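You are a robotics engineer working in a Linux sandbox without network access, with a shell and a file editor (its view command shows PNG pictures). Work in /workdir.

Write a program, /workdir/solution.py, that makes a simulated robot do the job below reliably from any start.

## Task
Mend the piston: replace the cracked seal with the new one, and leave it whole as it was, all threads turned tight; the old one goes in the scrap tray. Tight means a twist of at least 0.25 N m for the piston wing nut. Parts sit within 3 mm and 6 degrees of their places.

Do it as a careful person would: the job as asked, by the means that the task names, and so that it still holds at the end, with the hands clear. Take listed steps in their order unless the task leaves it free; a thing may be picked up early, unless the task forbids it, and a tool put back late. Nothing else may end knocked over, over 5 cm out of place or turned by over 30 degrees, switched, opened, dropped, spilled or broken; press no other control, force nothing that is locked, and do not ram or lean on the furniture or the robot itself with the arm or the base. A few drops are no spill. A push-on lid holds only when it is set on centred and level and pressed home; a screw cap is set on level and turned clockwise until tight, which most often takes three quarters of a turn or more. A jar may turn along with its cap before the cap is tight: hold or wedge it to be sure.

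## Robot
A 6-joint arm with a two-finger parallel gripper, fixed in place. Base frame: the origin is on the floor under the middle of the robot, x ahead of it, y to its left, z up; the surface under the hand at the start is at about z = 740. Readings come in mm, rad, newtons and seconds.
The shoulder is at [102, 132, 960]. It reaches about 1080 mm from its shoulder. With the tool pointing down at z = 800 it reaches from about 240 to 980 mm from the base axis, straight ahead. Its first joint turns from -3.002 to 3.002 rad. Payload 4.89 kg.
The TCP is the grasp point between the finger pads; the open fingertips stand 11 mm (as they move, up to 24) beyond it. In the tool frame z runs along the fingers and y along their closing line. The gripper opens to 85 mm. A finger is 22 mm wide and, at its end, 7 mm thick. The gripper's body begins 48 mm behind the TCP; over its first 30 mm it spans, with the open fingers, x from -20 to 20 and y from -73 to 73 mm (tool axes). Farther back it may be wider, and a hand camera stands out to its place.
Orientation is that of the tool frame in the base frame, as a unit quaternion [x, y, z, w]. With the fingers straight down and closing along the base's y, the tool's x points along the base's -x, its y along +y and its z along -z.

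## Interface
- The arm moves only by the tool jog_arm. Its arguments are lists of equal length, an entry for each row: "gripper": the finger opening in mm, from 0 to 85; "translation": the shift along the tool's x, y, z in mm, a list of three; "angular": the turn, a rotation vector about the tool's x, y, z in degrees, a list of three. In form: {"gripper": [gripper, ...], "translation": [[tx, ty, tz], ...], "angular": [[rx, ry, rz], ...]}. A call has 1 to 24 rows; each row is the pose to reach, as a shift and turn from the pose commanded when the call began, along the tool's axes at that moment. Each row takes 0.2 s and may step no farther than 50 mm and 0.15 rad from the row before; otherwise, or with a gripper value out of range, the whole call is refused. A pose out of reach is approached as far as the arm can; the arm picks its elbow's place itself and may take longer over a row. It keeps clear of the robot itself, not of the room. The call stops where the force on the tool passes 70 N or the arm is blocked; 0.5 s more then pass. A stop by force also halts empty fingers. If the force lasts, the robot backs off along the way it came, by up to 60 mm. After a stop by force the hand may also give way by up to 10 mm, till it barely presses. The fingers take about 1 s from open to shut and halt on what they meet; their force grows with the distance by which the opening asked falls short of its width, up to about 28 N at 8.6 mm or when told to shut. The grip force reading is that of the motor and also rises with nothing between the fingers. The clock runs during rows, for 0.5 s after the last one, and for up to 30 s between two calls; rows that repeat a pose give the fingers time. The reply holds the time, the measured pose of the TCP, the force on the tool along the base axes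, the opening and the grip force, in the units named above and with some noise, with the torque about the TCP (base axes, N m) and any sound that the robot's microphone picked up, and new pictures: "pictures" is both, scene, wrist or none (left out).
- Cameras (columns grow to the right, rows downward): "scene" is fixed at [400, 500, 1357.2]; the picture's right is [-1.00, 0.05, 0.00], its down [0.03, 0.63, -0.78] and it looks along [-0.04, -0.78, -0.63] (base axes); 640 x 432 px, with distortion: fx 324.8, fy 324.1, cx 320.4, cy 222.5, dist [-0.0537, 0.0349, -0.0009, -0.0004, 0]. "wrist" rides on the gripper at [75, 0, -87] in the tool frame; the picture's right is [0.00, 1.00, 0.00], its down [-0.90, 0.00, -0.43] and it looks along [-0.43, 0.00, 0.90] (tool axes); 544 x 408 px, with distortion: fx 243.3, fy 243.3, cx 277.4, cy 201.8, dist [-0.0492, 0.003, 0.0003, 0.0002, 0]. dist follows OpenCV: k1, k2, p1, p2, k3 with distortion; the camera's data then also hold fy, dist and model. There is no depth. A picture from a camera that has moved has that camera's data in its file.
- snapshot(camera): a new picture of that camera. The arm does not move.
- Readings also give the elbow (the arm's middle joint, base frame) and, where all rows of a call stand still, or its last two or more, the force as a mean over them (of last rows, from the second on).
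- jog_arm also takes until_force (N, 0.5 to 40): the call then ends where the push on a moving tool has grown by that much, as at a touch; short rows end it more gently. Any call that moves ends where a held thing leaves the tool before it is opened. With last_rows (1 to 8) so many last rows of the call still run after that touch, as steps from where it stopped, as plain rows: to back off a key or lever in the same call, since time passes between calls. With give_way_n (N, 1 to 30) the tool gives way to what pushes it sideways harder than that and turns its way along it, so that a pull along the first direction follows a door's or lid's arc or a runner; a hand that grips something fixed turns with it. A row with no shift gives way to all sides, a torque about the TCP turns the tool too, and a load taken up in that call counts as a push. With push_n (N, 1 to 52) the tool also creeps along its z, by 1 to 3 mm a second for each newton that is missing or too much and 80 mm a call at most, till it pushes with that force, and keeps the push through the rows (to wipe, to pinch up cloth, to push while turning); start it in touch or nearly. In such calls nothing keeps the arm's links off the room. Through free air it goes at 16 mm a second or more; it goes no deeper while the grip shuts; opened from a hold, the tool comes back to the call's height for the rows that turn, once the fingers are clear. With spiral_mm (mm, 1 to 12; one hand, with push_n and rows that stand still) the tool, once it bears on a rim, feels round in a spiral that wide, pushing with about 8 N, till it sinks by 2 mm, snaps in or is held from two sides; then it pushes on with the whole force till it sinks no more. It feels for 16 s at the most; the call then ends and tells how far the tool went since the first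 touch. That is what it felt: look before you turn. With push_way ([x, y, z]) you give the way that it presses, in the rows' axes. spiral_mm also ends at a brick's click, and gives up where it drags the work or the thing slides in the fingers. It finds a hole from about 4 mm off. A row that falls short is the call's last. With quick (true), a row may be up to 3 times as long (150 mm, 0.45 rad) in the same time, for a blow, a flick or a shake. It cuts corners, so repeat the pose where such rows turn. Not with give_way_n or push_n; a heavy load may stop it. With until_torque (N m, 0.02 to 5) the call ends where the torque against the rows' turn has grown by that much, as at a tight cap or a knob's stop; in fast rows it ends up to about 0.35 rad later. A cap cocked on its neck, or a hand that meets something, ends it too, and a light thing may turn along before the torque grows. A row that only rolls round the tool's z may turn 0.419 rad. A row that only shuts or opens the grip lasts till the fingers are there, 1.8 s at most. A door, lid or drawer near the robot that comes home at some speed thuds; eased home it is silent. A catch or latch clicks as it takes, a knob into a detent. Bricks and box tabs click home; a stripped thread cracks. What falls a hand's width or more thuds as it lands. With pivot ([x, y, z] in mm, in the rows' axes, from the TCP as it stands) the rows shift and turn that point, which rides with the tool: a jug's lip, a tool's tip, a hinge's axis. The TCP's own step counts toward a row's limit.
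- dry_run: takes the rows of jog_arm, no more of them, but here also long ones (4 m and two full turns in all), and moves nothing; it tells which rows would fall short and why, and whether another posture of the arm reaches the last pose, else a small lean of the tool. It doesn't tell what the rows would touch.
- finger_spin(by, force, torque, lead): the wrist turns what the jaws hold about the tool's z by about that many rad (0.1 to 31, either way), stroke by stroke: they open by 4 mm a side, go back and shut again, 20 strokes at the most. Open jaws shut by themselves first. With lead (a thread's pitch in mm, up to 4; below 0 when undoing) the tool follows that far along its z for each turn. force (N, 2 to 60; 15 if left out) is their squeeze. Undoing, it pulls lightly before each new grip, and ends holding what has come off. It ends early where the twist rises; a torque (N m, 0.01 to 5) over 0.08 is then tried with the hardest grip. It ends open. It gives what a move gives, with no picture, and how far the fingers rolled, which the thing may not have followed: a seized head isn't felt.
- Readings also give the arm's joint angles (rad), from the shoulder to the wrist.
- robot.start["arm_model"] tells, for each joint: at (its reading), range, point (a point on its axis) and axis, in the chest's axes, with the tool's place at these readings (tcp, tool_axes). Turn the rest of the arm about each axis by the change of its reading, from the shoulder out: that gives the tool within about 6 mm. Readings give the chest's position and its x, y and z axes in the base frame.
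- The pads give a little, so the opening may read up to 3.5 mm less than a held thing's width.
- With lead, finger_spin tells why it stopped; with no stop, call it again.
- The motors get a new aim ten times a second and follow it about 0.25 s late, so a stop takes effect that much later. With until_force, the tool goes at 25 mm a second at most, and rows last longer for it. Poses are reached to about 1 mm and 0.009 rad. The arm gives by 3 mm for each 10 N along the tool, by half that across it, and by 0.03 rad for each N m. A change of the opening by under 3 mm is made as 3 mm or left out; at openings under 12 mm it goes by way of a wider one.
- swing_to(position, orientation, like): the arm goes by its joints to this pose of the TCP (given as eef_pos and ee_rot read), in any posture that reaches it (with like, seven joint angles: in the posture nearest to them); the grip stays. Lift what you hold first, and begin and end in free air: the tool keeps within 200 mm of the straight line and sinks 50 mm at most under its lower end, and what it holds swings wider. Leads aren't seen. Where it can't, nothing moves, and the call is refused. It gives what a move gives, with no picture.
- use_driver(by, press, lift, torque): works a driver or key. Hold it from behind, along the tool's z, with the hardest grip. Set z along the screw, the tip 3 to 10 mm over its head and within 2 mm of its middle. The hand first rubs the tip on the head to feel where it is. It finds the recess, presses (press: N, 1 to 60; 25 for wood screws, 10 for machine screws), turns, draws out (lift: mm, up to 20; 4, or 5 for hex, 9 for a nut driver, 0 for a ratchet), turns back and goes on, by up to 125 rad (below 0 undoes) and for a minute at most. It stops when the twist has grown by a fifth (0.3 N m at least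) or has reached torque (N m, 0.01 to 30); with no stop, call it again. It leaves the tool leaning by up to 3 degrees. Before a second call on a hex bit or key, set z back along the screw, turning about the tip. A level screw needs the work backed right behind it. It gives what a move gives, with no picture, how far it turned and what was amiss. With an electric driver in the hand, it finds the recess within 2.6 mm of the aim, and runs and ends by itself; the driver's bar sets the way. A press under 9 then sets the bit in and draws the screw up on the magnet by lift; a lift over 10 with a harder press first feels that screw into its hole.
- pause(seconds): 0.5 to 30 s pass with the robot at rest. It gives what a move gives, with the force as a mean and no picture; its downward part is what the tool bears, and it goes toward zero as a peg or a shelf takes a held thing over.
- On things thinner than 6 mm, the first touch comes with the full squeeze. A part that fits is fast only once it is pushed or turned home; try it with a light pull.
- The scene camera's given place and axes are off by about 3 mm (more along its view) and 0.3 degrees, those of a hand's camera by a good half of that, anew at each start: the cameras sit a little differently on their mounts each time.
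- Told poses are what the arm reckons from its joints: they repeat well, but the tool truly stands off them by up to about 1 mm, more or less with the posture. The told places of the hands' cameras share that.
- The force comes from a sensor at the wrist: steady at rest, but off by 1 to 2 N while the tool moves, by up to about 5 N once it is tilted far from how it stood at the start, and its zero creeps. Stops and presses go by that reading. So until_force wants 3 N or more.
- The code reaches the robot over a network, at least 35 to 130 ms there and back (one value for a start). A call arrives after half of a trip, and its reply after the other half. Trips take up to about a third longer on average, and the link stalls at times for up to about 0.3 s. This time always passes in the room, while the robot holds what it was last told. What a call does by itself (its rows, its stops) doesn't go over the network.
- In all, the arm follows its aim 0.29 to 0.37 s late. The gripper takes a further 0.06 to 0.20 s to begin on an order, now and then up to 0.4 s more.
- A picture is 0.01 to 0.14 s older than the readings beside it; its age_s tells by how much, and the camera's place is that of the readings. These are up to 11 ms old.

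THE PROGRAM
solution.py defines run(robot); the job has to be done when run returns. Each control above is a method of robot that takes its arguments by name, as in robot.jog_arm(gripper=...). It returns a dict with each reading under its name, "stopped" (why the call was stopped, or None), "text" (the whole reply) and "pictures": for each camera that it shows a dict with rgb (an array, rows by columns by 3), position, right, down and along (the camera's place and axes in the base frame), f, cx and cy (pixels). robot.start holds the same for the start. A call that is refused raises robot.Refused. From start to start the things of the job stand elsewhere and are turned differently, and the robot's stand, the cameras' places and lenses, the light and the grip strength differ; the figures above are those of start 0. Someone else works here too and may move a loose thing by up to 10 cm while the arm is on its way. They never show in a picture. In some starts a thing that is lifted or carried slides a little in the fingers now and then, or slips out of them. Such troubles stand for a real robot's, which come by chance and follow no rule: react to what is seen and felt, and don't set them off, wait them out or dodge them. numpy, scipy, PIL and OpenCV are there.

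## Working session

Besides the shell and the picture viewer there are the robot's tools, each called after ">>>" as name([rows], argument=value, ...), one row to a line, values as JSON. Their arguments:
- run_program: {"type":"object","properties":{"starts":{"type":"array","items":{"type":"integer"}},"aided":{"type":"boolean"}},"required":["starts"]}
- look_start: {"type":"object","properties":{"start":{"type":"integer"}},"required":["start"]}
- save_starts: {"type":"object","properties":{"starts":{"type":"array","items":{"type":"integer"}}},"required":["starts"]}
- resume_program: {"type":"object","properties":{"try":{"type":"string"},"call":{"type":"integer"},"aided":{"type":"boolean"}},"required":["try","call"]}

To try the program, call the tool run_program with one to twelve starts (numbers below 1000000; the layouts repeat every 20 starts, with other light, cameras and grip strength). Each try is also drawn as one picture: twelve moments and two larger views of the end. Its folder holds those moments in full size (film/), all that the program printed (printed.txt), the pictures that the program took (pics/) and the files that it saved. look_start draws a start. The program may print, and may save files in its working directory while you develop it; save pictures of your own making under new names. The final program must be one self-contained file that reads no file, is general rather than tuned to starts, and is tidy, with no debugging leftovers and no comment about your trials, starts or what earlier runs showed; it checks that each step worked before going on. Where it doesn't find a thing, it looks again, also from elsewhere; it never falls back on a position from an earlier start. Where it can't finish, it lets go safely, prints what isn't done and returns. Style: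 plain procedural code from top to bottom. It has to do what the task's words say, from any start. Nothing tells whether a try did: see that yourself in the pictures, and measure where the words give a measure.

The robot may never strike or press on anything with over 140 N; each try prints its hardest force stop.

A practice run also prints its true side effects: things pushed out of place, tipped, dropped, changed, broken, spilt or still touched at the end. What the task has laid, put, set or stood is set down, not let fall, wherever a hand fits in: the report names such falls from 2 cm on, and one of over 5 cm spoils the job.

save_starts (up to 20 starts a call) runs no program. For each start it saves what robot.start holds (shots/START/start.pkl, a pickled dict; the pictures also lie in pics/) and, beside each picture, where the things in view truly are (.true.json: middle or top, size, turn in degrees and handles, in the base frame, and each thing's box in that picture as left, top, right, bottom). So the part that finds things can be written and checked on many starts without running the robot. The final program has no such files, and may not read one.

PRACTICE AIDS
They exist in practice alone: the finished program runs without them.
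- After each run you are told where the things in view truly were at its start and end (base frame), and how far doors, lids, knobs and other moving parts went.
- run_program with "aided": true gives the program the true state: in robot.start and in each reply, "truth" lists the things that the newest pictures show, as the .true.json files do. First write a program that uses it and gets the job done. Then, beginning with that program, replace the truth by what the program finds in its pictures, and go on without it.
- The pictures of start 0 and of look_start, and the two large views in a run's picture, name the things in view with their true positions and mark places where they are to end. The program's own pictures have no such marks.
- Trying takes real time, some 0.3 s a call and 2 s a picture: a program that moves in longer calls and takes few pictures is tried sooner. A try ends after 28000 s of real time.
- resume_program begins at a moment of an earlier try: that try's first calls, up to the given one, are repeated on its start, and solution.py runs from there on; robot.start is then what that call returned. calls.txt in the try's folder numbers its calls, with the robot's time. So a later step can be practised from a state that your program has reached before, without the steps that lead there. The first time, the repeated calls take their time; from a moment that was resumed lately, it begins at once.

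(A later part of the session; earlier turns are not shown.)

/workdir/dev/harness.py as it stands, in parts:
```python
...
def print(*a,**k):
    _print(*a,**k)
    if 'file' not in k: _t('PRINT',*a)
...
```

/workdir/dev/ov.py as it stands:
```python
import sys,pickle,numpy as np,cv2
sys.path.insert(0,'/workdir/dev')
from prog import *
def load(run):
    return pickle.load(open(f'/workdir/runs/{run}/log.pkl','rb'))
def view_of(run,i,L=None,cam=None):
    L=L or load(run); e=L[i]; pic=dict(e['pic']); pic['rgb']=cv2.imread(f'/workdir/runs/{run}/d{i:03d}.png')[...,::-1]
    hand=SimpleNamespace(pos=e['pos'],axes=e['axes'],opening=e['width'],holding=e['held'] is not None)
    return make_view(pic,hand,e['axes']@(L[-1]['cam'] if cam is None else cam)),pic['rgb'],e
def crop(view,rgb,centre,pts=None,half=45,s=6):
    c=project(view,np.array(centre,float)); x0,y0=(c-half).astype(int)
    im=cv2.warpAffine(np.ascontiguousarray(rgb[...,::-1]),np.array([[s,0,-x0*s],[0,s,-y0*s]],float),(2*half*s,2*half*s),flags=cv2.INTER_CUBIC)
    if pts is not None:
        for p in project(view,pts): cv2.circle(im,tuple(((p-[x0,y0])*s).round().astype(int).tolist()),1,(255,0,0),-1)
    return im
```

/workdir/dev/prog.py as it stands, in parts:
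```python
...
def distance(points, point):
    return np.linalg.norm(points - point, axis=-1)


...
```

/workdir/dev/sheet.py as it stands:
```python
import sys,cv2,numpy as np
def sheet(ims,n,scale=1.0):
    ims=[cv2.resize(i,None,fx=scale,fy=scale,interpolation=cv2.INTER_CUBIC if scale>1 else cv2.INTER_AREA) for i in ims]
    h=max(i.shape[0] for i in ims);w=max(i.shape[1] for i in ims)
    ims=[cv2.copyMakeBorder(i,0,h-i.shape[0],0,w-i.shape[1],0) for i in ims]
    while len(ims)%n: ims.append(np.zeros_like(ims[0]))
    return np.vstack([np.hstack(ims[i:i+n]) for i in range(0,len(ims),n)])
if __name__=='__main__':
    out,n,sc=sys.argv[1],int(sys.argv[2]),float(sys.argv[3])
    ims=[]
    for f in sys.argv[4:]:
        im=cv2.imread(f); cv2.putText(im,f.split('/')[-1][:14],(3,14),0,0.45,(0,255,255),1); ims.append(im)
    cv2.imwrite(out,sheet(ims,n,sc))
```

```bash
cd /workdir; for s in 17 12; do tail -n 6 runs/019_start$s/trace.txt | cut -c1-230 | sed "s/'//g"; tail -n 4 runs/019_start$s/calls.txt; done; for s in 4 7; do echo == $s; grep -v on_thread runs/019_start$s/trace.txt | grep -A14 -m1 "left the tool" | cut -c1-250 | sed "s/'//g"; done; grep -h "left the tool" runs/019*/trace.txt | cut -c1-140
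```

```text
 633.9 c351 p45    jog feel_top<find_on_rod<screw_on [801.6, -200.8, 902.8] [0.0, 1.3, 0.7] 0.03 18.1 stopped in row 17: the force on the tool changed by as much  []
 634.8 c352 p45 feel_top 139.4 137
 634.8 c352 p45 bring wing nut screw_on DONE
 649.9 c360 p48 find_tray True {xy: [884.5, -266.12], half: [55.0, 52.7]} [[881.0, -268.0, 753.0]]
 649.9 c360 p48 grip_plan seal {xy: [884.36, -265.75], height: 24.9, yaw: 1.98, tilt: 0.0, room: 6.54, score: 18.76}
 653.5 c361 p48 PRINT Stopping: the hand did not get where it should. Not done: .
359 649.9 s jog_arm
360 650.0 s snapshot
361 653.5 s jog_arm
362 655.0 s jog_arm
 606.0 c327 p39    jog feel_top<find_on_rod<screw_on [749.9, -249.6, 901.7] [0.6, 0.1, 1.4] 0.02 17.5 stopped in row 16: the force on the tool changed by as much  []
 607.0 c328 p39 feel_top 139.1 137
 607.0 c328 p39 bring wing nut screw_on DONE
 622.0 c336 p42 find_tray True {xy: [841.64, -342.69], half: [53.67, 55.0]} [[842.0, -345.0, 753.0]]
 622.0 c336 p42 grip_plan seal {xy: [841.58, -344.25], height: 24.9, yaw: 2.48, tilt: 0.0, room: 5.36, score: 17.68}
 626.9 c337 p42 PRINT Stopping: the hand did not get where it should. Not done: .
335 622.0 s jog_arm
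336 622.1 s snapshot
337 626.9 s jog_arm
338 628.6 s jog_arm
== 4
 187.7 c92 p11    jog park [592.7, -170.9, 924.4] [0.0, -0.2, 0.6] 0.0 10.8 stopped in row 16: the held thing left the tool; the command [heard: thud]
 187.7 c92 p11 PRINT Trying again: the wing nut slipped out of the fingers.
 203.6 c101 p14 find_tray True {xy: [695.12, 29.46], half: [53.03, 55.0]} [[693.0, 29.0, 753.0]]
 203.6 c101 p14 likely_places wing nut [[630.9, -153.38]]
 203.6 c101 p14 grip_plan wing nut {xy: [624.3, -153.98], height: 27.44, yaw: 3.23, tilt: 0.35, room: 9.42, score: 9.63}
 210.5 c104 p15 likely_places wing nut [[627.9, -153.38]]
 210.5 c104 p15 fit_part [see_on_table, find_on_table] wing nut {place: [629.98, -154.83, 739.2], quality: 0.33, x: 2.08, y: -1.45, rz: -1.11, colour: 1.0, found: True, yaw: -1.11} ERR ([-1.02, -0.83, -0.3], 0)
 212.5 c105 p15 grip_plan wing nut {xy: [623.37, -155.42], height: 27.44, yaw: 3.23, tilt: 0.35, room: 10.84, score: 10.05}
 213.5 c107 p16 likely_places wing nut [[627.9, -153.38]]
 213.5 c107 p16 fit_part [see_on_table, find_on_table] wing nut {place: [630.0, -154.88, 739.2], quality: 0.37, x: 2.1, y: -1.51, rz: -1.12, colour: 1.0, found: True, yaw: -1.12} ERR ([-1.0, -0.88, -0.3], 0)
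 213.5 c107 p16 grip_plan wing nut {xy: [627.11, -148.92], height: 27.44, yaw: 2.02, tilt: 0.35, room: -1.62, score: -16.56}
 217.8 c110 p17 fit_part [see_on_table, pick_up] wing nut {place: [629.75, -153.56, 739.2], quality: 0.36, x: -0.25, y: 1.32, rz: -1.12, colour: 1.0, found: True, yaw: -1.12} ERR ([-1.25, 0.44, -0.3], 0)
 222.5 c112 p17 close_on wing nut 23.6 27.8 [-0.8, -0.3, 0.0]
 227.3 c115 p17    jog park<pick_up [619.9, -74.8, 923.9] [-0.9, -1.1, -0.4] 0.06 11.6 stopped in row 6: the held thing left the tool; the commande []
 227.3 c115 p17 PRINT Trying again: the wing nut slipped out of the fingers.
== 7
 258.5 c142 p19    jog set_down<park [641.9, 51.4, 794.7] [-0.4, -0.7, 0.4] -0.01 33.2 stopped in row 3: the held thing left the tool; the commande [heard: thud]
 258.5 c142 p19 PRINT Trying again: the spacer slipped out of the fingers.
 277.3 c152 p22 find_tray True {xy: [692.93, -226.13], half: [52.63, 55.0]} [[694.0, -229.0, 753.0]]
 277.3 c152 p22 likely_places spacer [[650.75, 57.26], [824.75, 18.26], [827.75, 111.26], [821.75, -74.74], [809.75, -242.74]]
 277.3 c152 p22 grip_plan spacer {xy: [650.75, 57.26], height: 22.69, yaw: 3.16, tilt: 0.0, room: 19.37, score: 23.41}
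 283.6 c155 p23 likely_places spacer [[653.75, 54.26], [824.75, 21.26], [827.75, 117.26]]
 283.6 c155 p23 fit_part [see_on_table, find_on_table] spacer {place: [660.96, 61.07, 739.2], quality: 0.13, x: 7.21, y: 6.81, colour: 0.44, found: False, yaw: 0.0} ERR ([11.96, 8.07, -10.8], 90)
 283.6 c155 p23 fit_part [see_on_table, find_on_table] spacer {place: [819.86, 20.61, 739.2], quality: 0.17, x: -4.9, y: -0.65, colour: 1.0, found: True, yaw: 0.0} ERR ([170.86, -32.39, -10.8], 90)
 285.6 c156 p23 grip_plan spacer {xy: [811.98, 19.38], height: 25.37, yaw: 3.3, tilt: 0.5, room: 5.52, score: 4.43}
 288.6 c159 p24 likely_places spacer [[824.75, 21.26], [821.75, -74.74], [836.75, 117.26], [791.75, 213.26], [710.75, 219.26]]
 288.6 c159 p24 fit_part [see_on_table, find_on_table] spacer {place: [834.49, 21.74, 739.2], quality: 0.13, x: 9.73, y: 0.48, colour: 1.0, found: False, yaw: 0.0} ERR ([185.49, -31.26, -10.8], 90)
 288.6 c159 p24 fit_part [see_on_table, find_on_table] spacer {place: [829.51, -81.68, 739.2], quality: 0.12, x: 7.76, y: -6.94, colour: 0.99, found: False, yaw: 0.0} ERR ([180.51, -134.68, -10.8], 90)
 288.6 c159 p24 fit_part [see_on_table, find_on_table] spacer {place: [841.44, 112.16, 739.2], quality: 0.15, x: 4.69, y: -5.1, colour: 0.67, found: False, yaw: 0.0} ERR ([192.44, 59.16, -10.8], 90)
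 288.6 c159 p24 fit_part [see_on_table, find_on_table] spacer {place: [791.62, 219.42, 739.2], quality: 0.1, x: -0.14, y: 6.16, colour: 0.73, found: False, yaw: 0.0} ERR ([142.62, 166.42, -10.8], 90)
 288.6 c159 p24 fit_part [see_on_table, find_on_table] spacer {place: [716.07, 219.78, 739.2], quality: 0.09, x: 5.31, y: 0.53, colour: 0.77, found: False, yaw: 0.0} ERR ([67.07, 166.78, -10.8], 90)
 355.1 c201 p28    jog rise<pick_up [737.3, -80.8, 793.6] [0.0, -0.5, 0.1] 0.0 32.8 stopped in row 3: the held thing left the tool; the comm
 464.4 c272 p40    jog rise<pick_up [663.9, -38.8, 794.8] [-0.2, -0.3, -0.2] 0.0 28.8 stopped in row 3: the held thing left the tool; the co
 457.1 c274 p37    jog rise<pick_up [693.0, -221.4, 796.8] [-0.8, 1.3, -0.2] 0.01 10.8 stopped in row 3: the held thing left the tool; the c
 187.7 c92 p11    jog park [592.7, -170.9, 924.4] [0.0, -0.2, 0.6] 0.0 10.8 stopped in row 16: the held thing left the tool; the command ['h
 227.3 c115 p17    jog park<pick_up [619.9, -74.8, 923.9] [-0.9, -1.1, -0.4] 0.06 11.6 stopped in row 6: the held thing left the tool; the c
 258.5 c142 p19    jog set_down<park [641.9, 51.4, 794.7] [-0.4, -0.7, 0.4] -0.01 33.2 stopped in row 3: the held thing left the tool; the c
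```

```bash
cd /workdir; for s in 17 0 12 1 2 3 4 5 6 7 8 9; do echo -n "$s: "; grep -E " measure_height \[" runs/019_start$s/trace.txt | cut -d' ' -f 5- | tr '\n' ' '; grep " on_thread " runs/019_start$s/trace.txt | sed -E 's/.*on_thread (.).*, ([-0-9.]+)\].*/\1\2/' | tr '\n' ' '; echo -n ' | ';  grep " feel_top " runs/019_start$s/trace.txt | awk '{printf "%s ", $5}'; echo; done
```

```text
17: p7 measure_height [801.16, -200.52] 739.7 [-0.51, 0.21, 0.2] T-9.6 T-9.5 T-9.7 T-9.9 T-9.7 T-9.9 T-9.0 T-9.6 T-8.2 T-8.7 T-9.9 T-7.3 T-8.5 F0.6 T-10.6  | 138.8 90.1 114.2 118.3 128.3 139.4 
0: p7 measure_height [599.82, -149.44] 738.6 [-1.71, -0.7, 1.99] T-14.8 T-10.1 T-11.0 T-11.8 T-12.2 T-10.6 T-11.3 T-10.0 T-12.6 T-11.9 T-10.4 T-10.9 T-11.8 F-0.6 T-11.8  | 137.01 90.3 114.3 118.3 128.1 139.2 
12: p7 measure_height [749.5, -249.94] 738.9 [0.63, -0.53, -1.67] T-13.2 T-13.9 T-7.9 T-9.6 T-9.2 T-11.2 T-9.8 T-7.9 T-11.9 T-10.2 T-13.7 T-9.8 T-10.7 F-0.8 T-9.2  | 140.67 90.0 113.9 118.2 128.0 139.1 
1: p7 measure_height [650.82, -150.11] 739.3 [0.1, 1.03, 2.47] T-10.0 T-11.2 T-12.7 T-12.3 T-12.9 T-10.5 T-12.6 T-12.3 T-10.8 T-9.2 T-9.8 T-11.9 T-11.7 F-0.3 T-9.1  | 136.53 90.3 114.2 118.1 128.1 139.1 
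2: p7 measure_height [799.04, -150.3] 738.5 [-0.96, -0.06, -1.42] T-12.7 T-9.4 T-10.5 T-7.5 T-10.3 T-9.3 T-13.5 T-10.5 T-9.5 T-8.0 T-11.1 T-13.6 T-11.4 F-0.5 T-8.9  | 140.42 90.3 114.0 118.1 128.0 139.0 
3: p7 measure_height [600.53, -200.5] 739.4 [-1.17, -0.54, 2.29] T-13.7 T-11.7 T-15.1 T-11.9 T-11.7 T-11.7 T-12.6 T-12.0 T-12.3 T-9.4 T-11.6 T-11.5 T-12.0 F-1.1 T-14.5  | 136.71 90.0 114.2 118.2 128.0 138.9 
4: p7 measure_height [699.9, -150.38] 739.2 [-0.19, 1.97, 1.08] T-8.8 T-10.8 T-14.9 T-12.2 T-11.2 T-15.0 T-15.0 T-14.4 T-14.4 T-12.1 T-11.5 T-12.2 T-15.1 F-0.9  | 137.92 
5: p11 measure_height [699.62, -151.49] 739.9 [-0.56, -1.27, 0.62] T-10.3 T-10.8 T-7.8 T-8.4 T-11.0 T-8.9 T-10.9 T-10.7 T-10.6 T-10.2 T-11.0 T-9.0 T-11.3 F-0.5 T-9.5  | 138.38 90.1 114.1 117.9 128.2 138.9 
6: p7 measure_height [649.94, -100.32] 739.7 [2.13, -0.18, -0.77] T-10.8 T-12.1 T-9.9 T-11.7 T-11.8 T-13.1 T-12.2 T-12.0 T-12.7 T-15.1 T-14.4 T-14.0 T-12.4 F-0.3 T-11.9  | 139.77 90.0 114.2 118.2 128.1 139.0 
7: p7 measure_height [599.75, -50.74] 739.2 [-2.01, -1.91, 0.5] T-11.9 T-11.9 T-12.5 T-12.5 T-12.1 T-9.3 T-10.5 T-11.7 T-9.4 T-11.1 T-10.0 T-12.6 T-11.9 F-0.9  | 138.5 
8: p7 measure_height [799.63, -99.93] 739.1 [0.13, 1.46, 0.4] T-13.7 T-10.9 T-12.3 T-14.0 T-12.9 T-10.4 T-10.4 T-9.5 T-10.6 T-10.9 T-14.4 T-10.3 T-10.1 F-1.0 T-10.7  | 138.6 90.0 114.2 118.0 128.1 139.0 
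9: p7 measure_height [699.73, -149.55] 739.0 [-1.55, 0.39, 0.33] T-10.0 T-9.0 T-11.2 T-8.8 T-8.8 T-8.8 T-8.7 T-9.5 T-11.3 T-10.7 T-9.0 T-10.0 T-8.6 F-0.8 T-10.6  | 138.67 90.0 114.1 118.0 128.0 138.9 
```

```bash
cd /workdir; cat > /tmp/o.py <<'E'
import sys; sys.path.insert(0,'/workdir/dev')
from ov import *
ims=[]
for run,name,rng in (('019_start7','spacer',range(20,34)),('019_start4','nut',range(18,46))):
    L=load(run); c=[]
    for i in rng:
        e=L[i]; t=[t for t in e['truth'] if name in t['name']]
        if not t: continue
        t=t[0]; v,rgb,_=view_of(run,i,L); d=distance(v.position,t['centre'])
        c.append((d,i,t,crop(v,rgb,t['centre'],None,half=int(9000/d),s=6)))
    c.sort(key=lambda x:x[0]); last=-99; n=0
    for d,i,t,im in c:
        if d-last>3 and n<4: ims.append(cv2.resize(im,(400,400))); print(run,i,round(d),L[i]['tag'],t); last=d; n+=1
cv2.imwrite('/tmp/a.png',np.vstack([np.hstack(ims[:4]),np.hstack(ims[4:8])]))
E
python3 /tmp/o.py | cut -c1-260
```

```text
019_start7 31 104 pick_up {'name': 'piston spacer', 'centre': [649.0, 53.0, 762.0], 'size': [46.0, 43.0, 24.0], 'yaw': 2.0, 'tilt': 90, 'foot_top_z': [733.0, 790.0]}
019_start7 24 240 find_on_table<pick_up {'name': 'piston spacer', 'centre': [649.0, 53.0, 762.0], 'size': [46.0, 43.0, 24.0], 'yaw': 2.0, 'tilt': 90, 'foot_top_z': [733.0, 790.0]}
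019_start7 30 259 find_on_table<pick_up {'name': 'piston spacer', 'centre': [649.0, 53.0, 762.0], 'size': [46.0, 43.0, 24.0], 'yaw': 2.0, 'tilt': 90, 'foot_top_z': [733.0, 790.0]}
019_start7 29 264 find_on_table<pick_up {'name': 'piston spacer', 'centre': [649.0, 53.0, 762.0], 'size': [46.0, 43.0, 24.0], 'yaw': 2.0, 'tilt': 90, 'foot_top_z': [733.0, 790.0]}
019_start4 45 166 pick_up {'name': 'piston wing nut', 'centre': [603.0, -115.0, 751.0], 'size': [48.0, 24.0, 23.0], 'yaw': -124.0, 'tilt': 90, 'foot_top_z': [731.0, 771.0]}
019_start4 26 269 find_on_table<pick_up {'name': 'piston wing nut', 'centre': [603.0, -115.0, 751.0], 'size': [48.0, 24.0, 23.0], 'yaw': -124.0, 'tilt': 90, 'foot_top_z': [731.0, 771.0]}
019_start4 42 272 find_on_table<pick_up {'name': 'piston wing nut', 'centre': [603.0, -115.0, 751.0], 'size': [48.0, 24.0, 23.0], 'yaw': -124.0, 'tilt': 90, 'foot_top_z': [731.0, 771.0]}
019_start4 37 409 look_round<survey<find_on_table<pick_up {'name': 'piston wing nut', 'centre': [603.0, -115.0, 751.0], 'size': [48.0, 24.0, 23.0], 'yaw': -124.0, 'tilt': 90, 'foot_top_z': [731.0, 771.0]}
```

View /tmp/a.png

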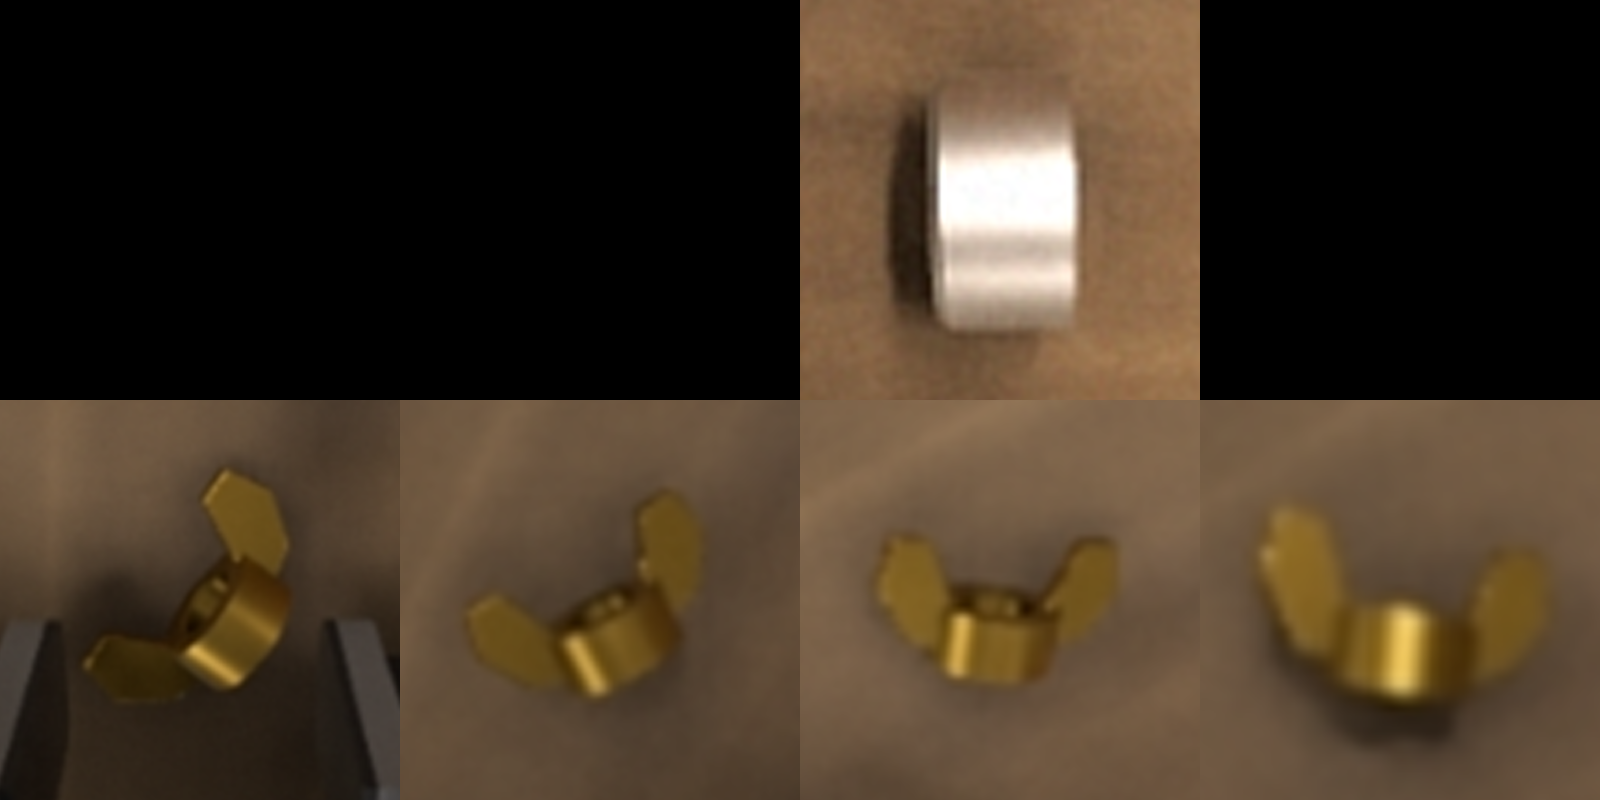

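```bash
cd /workdir; python3 - <<'E'
import sys; sys.path.insert(0,'/workdir/dev')
from ov import *
L=load('019_start7'); last=None
for i,e in enumerate(L):
    t=[t for t in e['truth'] if 'leaflet' in t['name']]
    if t and t[0]['centre']!=last: last=t[0]['centre']; print(i,e['t'],e['tag'],e['pos'],t[0], '| prev',L[i-1]['pos'],L[i-1]['tag'])
d=pickle.load(open('shots/7/start.pkl','rb')); print(d['arm_model']); print(d['joint angles'], d['eef_pos'])
E
grep "   jog" runs/019_start7/trace.txt | tail -n 5 | cut -c1-200; python3 dev/sheet.py /tmp/a.png 3 0.95 runs/019_start7/d02[0-1].png runs/019_start7/d02[3-6].png
```

```text
0 0.0 find_piston [ 622.8  -14.9 1081.7] {'name': 'pump piston leaflet', 'centre': [912.0, -81.0, 873.0], 'size': [420.0, 193.0, 265.0], 'yaw': -93.0, 'tilt': 0, 'foot_top_z': [740.0, 1005.0]} | prev [ 861.5 -192.2  807.7] pick_up
42 375.7 find_on_table<pick_up [ 823.3 -272.9  889.2] {'name': 'pump piston leaflet', 'centre': [913.0, -80.0, 873.0], 'size': [420.0, 193.0, 265.0], 'yaw': -93.0, 'tilt': 0, 'foot_top_z': [740.0, 1005.0]} | prev [ 823.4 -272.8  808.3] pick_up
47 400.7 pick_up [ 825.4 -271.9  806.6] {'name': 'pump piston leaflet', 'centre': [928.0, -84.0, 873.0], 'size': [420.0, 193.0, 265.0], 'yaw': -89.0, 'tilt': 0, 'foot_top_z': [740.0, 1005.0]} | prev [ 815.6 -270.   889.7] find_on_table<pick_up
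48 407.8 find_on_table<pick_up [ 825.8 -272.   888.3] {'name': 'pump piston leaflet', 'centre': [928.0, -83.0, 873.0], 'size': [420.0, 193.0, 265.0], 'yaw': -89.0, 'tilt': 0, 'foot_top_z': [740.0, 1005.0]} | prev [ 825.4 -271.9  806.6] pick_up
63 485.0 pick_up [846.7 -83.  808.8] {'name': 'pump piston leaflet', 'centre': [929.0, -83.0, 873.0], 'size': [420.0, 193.0, 265.0], 'yaw': -89.0, 'tilt': 0, 'foot_top_z': [740.0, 1005.0]} | prev [833.7   9.  889.1] find_on_table<pick_up
65 495.4 pick_up [846.8  12.3 807.5] {'name': 'pump piston leaflet', 'centre': [946.0, -88.0, 873.0], 'size': [420.0, 193.0, 265.0], 'yaw': -92.0, 'tilt': 0, 'foot_top_z': [740.0, 1005.0]} | prev [847.3 -83.1 889.1] find_on_table<pick_up
66 501.6 find_on_table<pick_up [847.   12.  889.7] {'name': 'pump piston leaflet', 'centre': [947.0, -88.0, 873.0], 'size': [420.0, 193.0, 265.0], 'yaw': -92.0, 'tilt': 0, 'foot_top_z': [740.0, 1005.0]} | prev [846.8  12.3 807.5] pick_up
71 528.6 pick_up [ 861.5 -192.2  807.7] {'name': 'pump piston leaflet', 'centre': [954.0, -89.0, 873.0], 'size': [420.0, 193.0, 265.0], 'yaw': -91.0, 'tilt': 0, 'foot_top_z': [740.0, 1005.0]} | prev [858.7   9.2 890.1] find_on_table<pick_up
{'at': [-0.26651, 0.13893, 0.0, 1.57865, 1.71845, 1.57045, -0.26599], 'range': [[-2.96706, 2.96706], [-1.65806, 1.95477], [0.0, 0.0], [0.03491, 2.86234], [-1.15192, 4.76475], [-2.96706, 2.96706], [-3.05433, 3.05433]], 'point': [[60.0, 0.0, 0.0], [96.3, 133.1, 0.0], [96.3, 133.1, 0.0], [118.6, -8.7, 420.9], [492.7, -110.8, 363.6], [526.2, 11.7, 363.6], [622.7, -14.6, 263.7]], 'axis': [[0.0, 0.0, 1.0], [0.2633, 0.9647, 0.0], [0.0, 0.0, 0.0], [0.2633, 0.9647, 0.0], [-0.2633, -0.9647, 0.0], [-0.9647, 0.2633, -0.0008], [0.0009, 0.0001, -1.0]], 'slides': [False, False, False, False, False, False, False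], 'tcp': [622.9, -14.6, 121.6], 'tool_axes': [[-1.0, 0.0005, -0.0009], [0.0005, 1.0, 0.0001], [0.0009, 0.0001, -1.0]]}
[-0.267, 0.14, 0.0, 1.578, 1.719, 1.571, -0.265] [622.8, -14.9, 1081.7]
  29.7 c21 p7    jog feel_top<find_on_rod<measure_height [599.8, -50.5, 901.9] [-0.5, -1.2, 0.1] -0.02 18.5 stopped in row 10: the force on the tool changed by as much  []
 193.3 c97 p12    jog set_down<park [492.0, -71.7, 764.6] [-0.9, -0.1, 0.7] 0.02 22.0 stopped in row 7: the force on the tool changed by as much a []
 215.1 c112 p14    jog set_down<park [551.9, -149.7, 763.7] [-1.2, -0.7, 0.2] 0.0 40.0 stopped in row 6: the force on the tool changed by as much a []
 238.7 c129 p17    jog set_down<park [480.2, 9.5, 760.9] [-0.8, -0.5, 0.2] 0.01 55.2 stopped in row 6: the force on the tool changed by as much a []
 258.5 c142 p19    jog set_down<park [641.9, 51.4, 794.7] [-0.4, -0.7, 0.4] -0.01 33.2 stopped in row 3: the held thing left the tool; the commande ['heard: thud']
```

View /tmp/a.png

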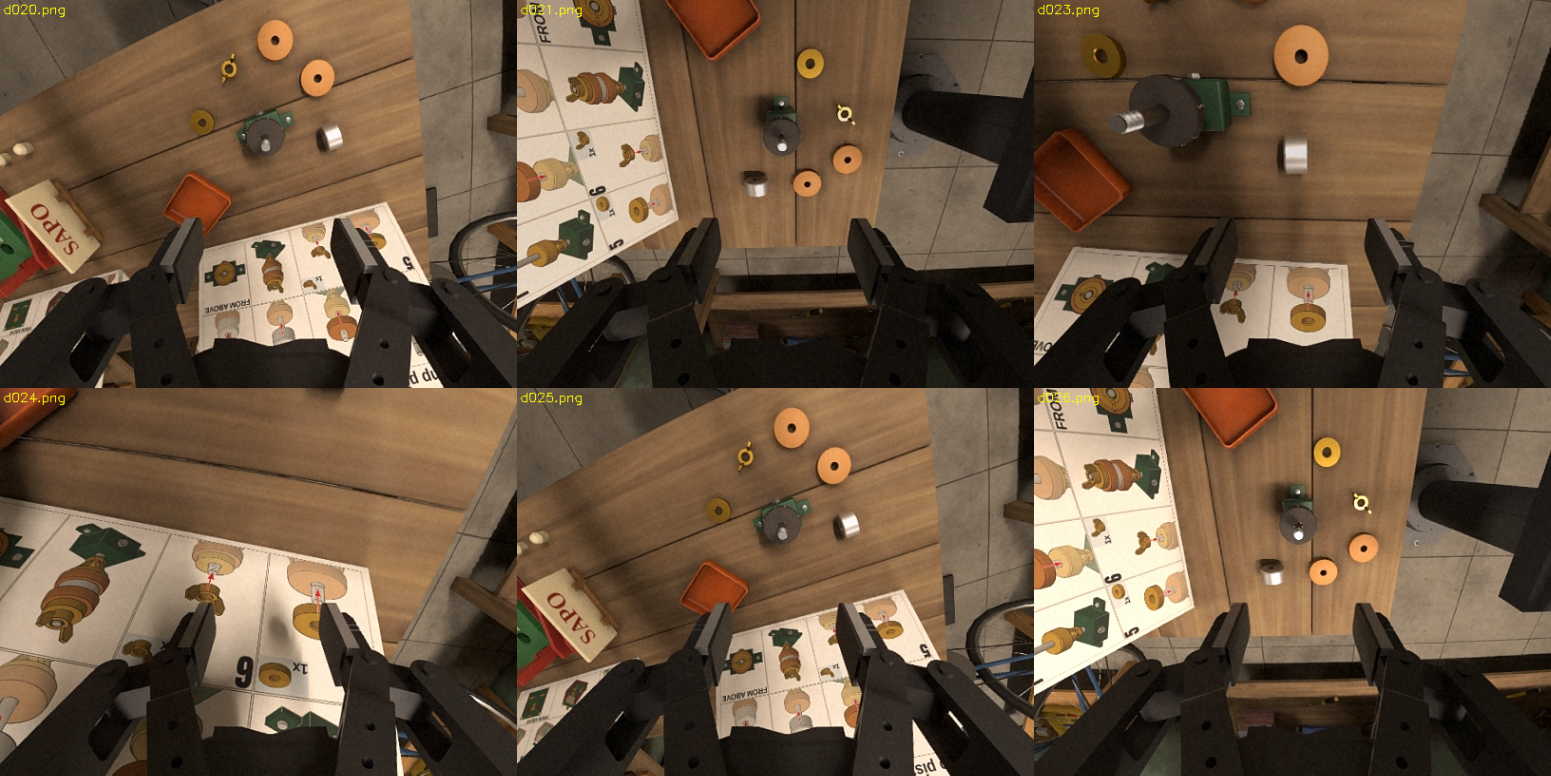

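```bash
cd /workdir; cat > /tmp/o.py <<'E'
import sys; sys.path.insert(0,'/workdir/dev')
from ov import *
ims=[]
run='019_start7'; L=load(run)
for i in (16,17,18,19,20,21,22,23):
    e=L[i]; t=[t for t in e['truth'] if 'spacer' in t['name']][0]; v,rgb,_=view_of(run,i,L); d=distance(v.position,t['centre'])
    ims.append(cv2.resize(crop(v,rgb,t['centre'],None,half=int(9000/d),s=6),(400,400))); print(i,round(d),e['tag'],t['tilt'])
cv2.imwrite('/tmp/a.png',np.vstack([np.hstack(ims[:4]),np.hstack(ims[4:8])]))
E
python3 /tmp/o.py | cut -c1-260; grep "fit_part" runs/019_start4/trace.txt | tail -n 12 | cut -c1-240 | sed "s/'//g"
```

```text
16 184 is_cracked 0
17 267 park 0
18 214 set_down<park 0
19 122 park 1
20 424 look_round<survey<find_on_table<find_lost 90
21 439 look_round<survey<find_on_table<find_lost 90
22 401 look_round<survey<find_on_table<find_lost 90
23 259 find_on_table<find_lost 90
 281.0 c148 p28 fit_part [see_on_table, find_on_table] wing nut {place: [602.73, -116.83, 739.2], quality: 0.14, x: -4.17, y: 0.55, rz: 1.34, colour: 0.56, found: False, yaw: 1.34} ERR ([-0.27, -1.83, -0.3], 90)
 300.1 c159 p32 fit_part [see_on_table, find_on_table] wing nut {place: [594.73, -120.97, 739.2], quality: 0.17, x: -6.17, y: -0.59, rz: 0.22, colour: 0.52, found: True, yaw: 0.22} ERR ([-8.27, -5.97, -0.3], 90)
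 304.4 c162 p33 fit_part [see_on_table, pick_up] wing nut {place: [599.35, -119.89, 739.2], quality: 0.11, x: 4.62, y: 1.08, rz: 1.58, colour: 0.73, found: False, yaw: 1.58} ERR ([-3.65, -4.89, -0.3], 90)
 310.0 c166 p34 fit_part [see_on_table, find_on_table] wing nut {place: [596.09, -120.29, 739.2], quality: 0.17, x: -7.81, y: 0.08, rz: 0.19, colour: 0.56, found: True, yaw: 0.19} ERR ([-6.91, -5.29, -0.3], 90)
 313.3 c169 p35 fit_part [see_on_table, pick_up] wing nut {place: [601.44, -121.79, 739.2], quality: 0.14, x: 5.35, y: -1.49, rz: 1.55, colour: 0.72, found: False, yaw: 1.55} ERR ([-1.56, -6.79, -0.3], 90)
 318.8 c173 p36 fit_part [see_on_table, find_on_table] wing nut {place: [617.4, -125.3, 739.2], quality: 0.14, x: 10.5, y: -7.92, rz: 0.32, colour: 0.33, found: False, yaw: 0.32} ERR ([14.4, -10.3, -0.3], 90)
 337.7 c184 p40 fit_part [see_on_table, find_on_table] wing nut {place: [594.39, -120.99, 739.2], quality: 0.18, x: -6.51, y: -0.61, rz: 0.26, colour: 0.5, found: True, yaw: 0.26} ERR ([-8.61, -5.99, -0.3], 90)
 342.0 c187 p41 fit_part [see_on_table, pick_up] wing nut {place: [598.76, -119.73, 739.2], quality: 0.11, x: 4.37, y: 1.26, rz: 1.56, colour: 0.73, found: False, yaw: 1.56} ERR ([-4.24, -4.73, -0.3], 90)
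 347.7 c191 p42 fit_part [see_on_table, find_on_table] wing nut {place: [595.0, -120.53, 739.2], quality: 0.17, x: -5.9, y: -0.15, rz: 0.33, colour: 0.5, found: True, yaw: 0.33} ERR ([-8.0, -5.53, -0.3], 90)
 351.2 c194 p43 fit_part [see_on_table, pick_up] wing nut {place: [601.0, -121.58, 739.2], quality: 0.14, x: 6.0, y: -1.06, rz: 1.57, colour: 0.78, found: False, yaw: 1.57} ERR ([-2.0, -6.58, -0.3], 90)
 356.9 c198 p44 fit_part [see_on_table, find_on_table] wing nut {place: [601.45, -107.05, 739.2], quality: 0.16, x: -5.45, y: 10.33, rz: 1.65, colour: 0.5, found: True, yaw: 1.65} ERR ([-1.55, 7.95, -0.3], 90)
 360.8 c201 p45 fit_part [see_on_table, pick_up] wing nut {place: [604.43, -102.73, 739.2], quality: 0.2, x: 2.97, y: 4.33, rz: -1.58, colour: 0.5, found: True, yaw: -1.58} ERR ([1.43, 12.27, -0.3], 90)
```

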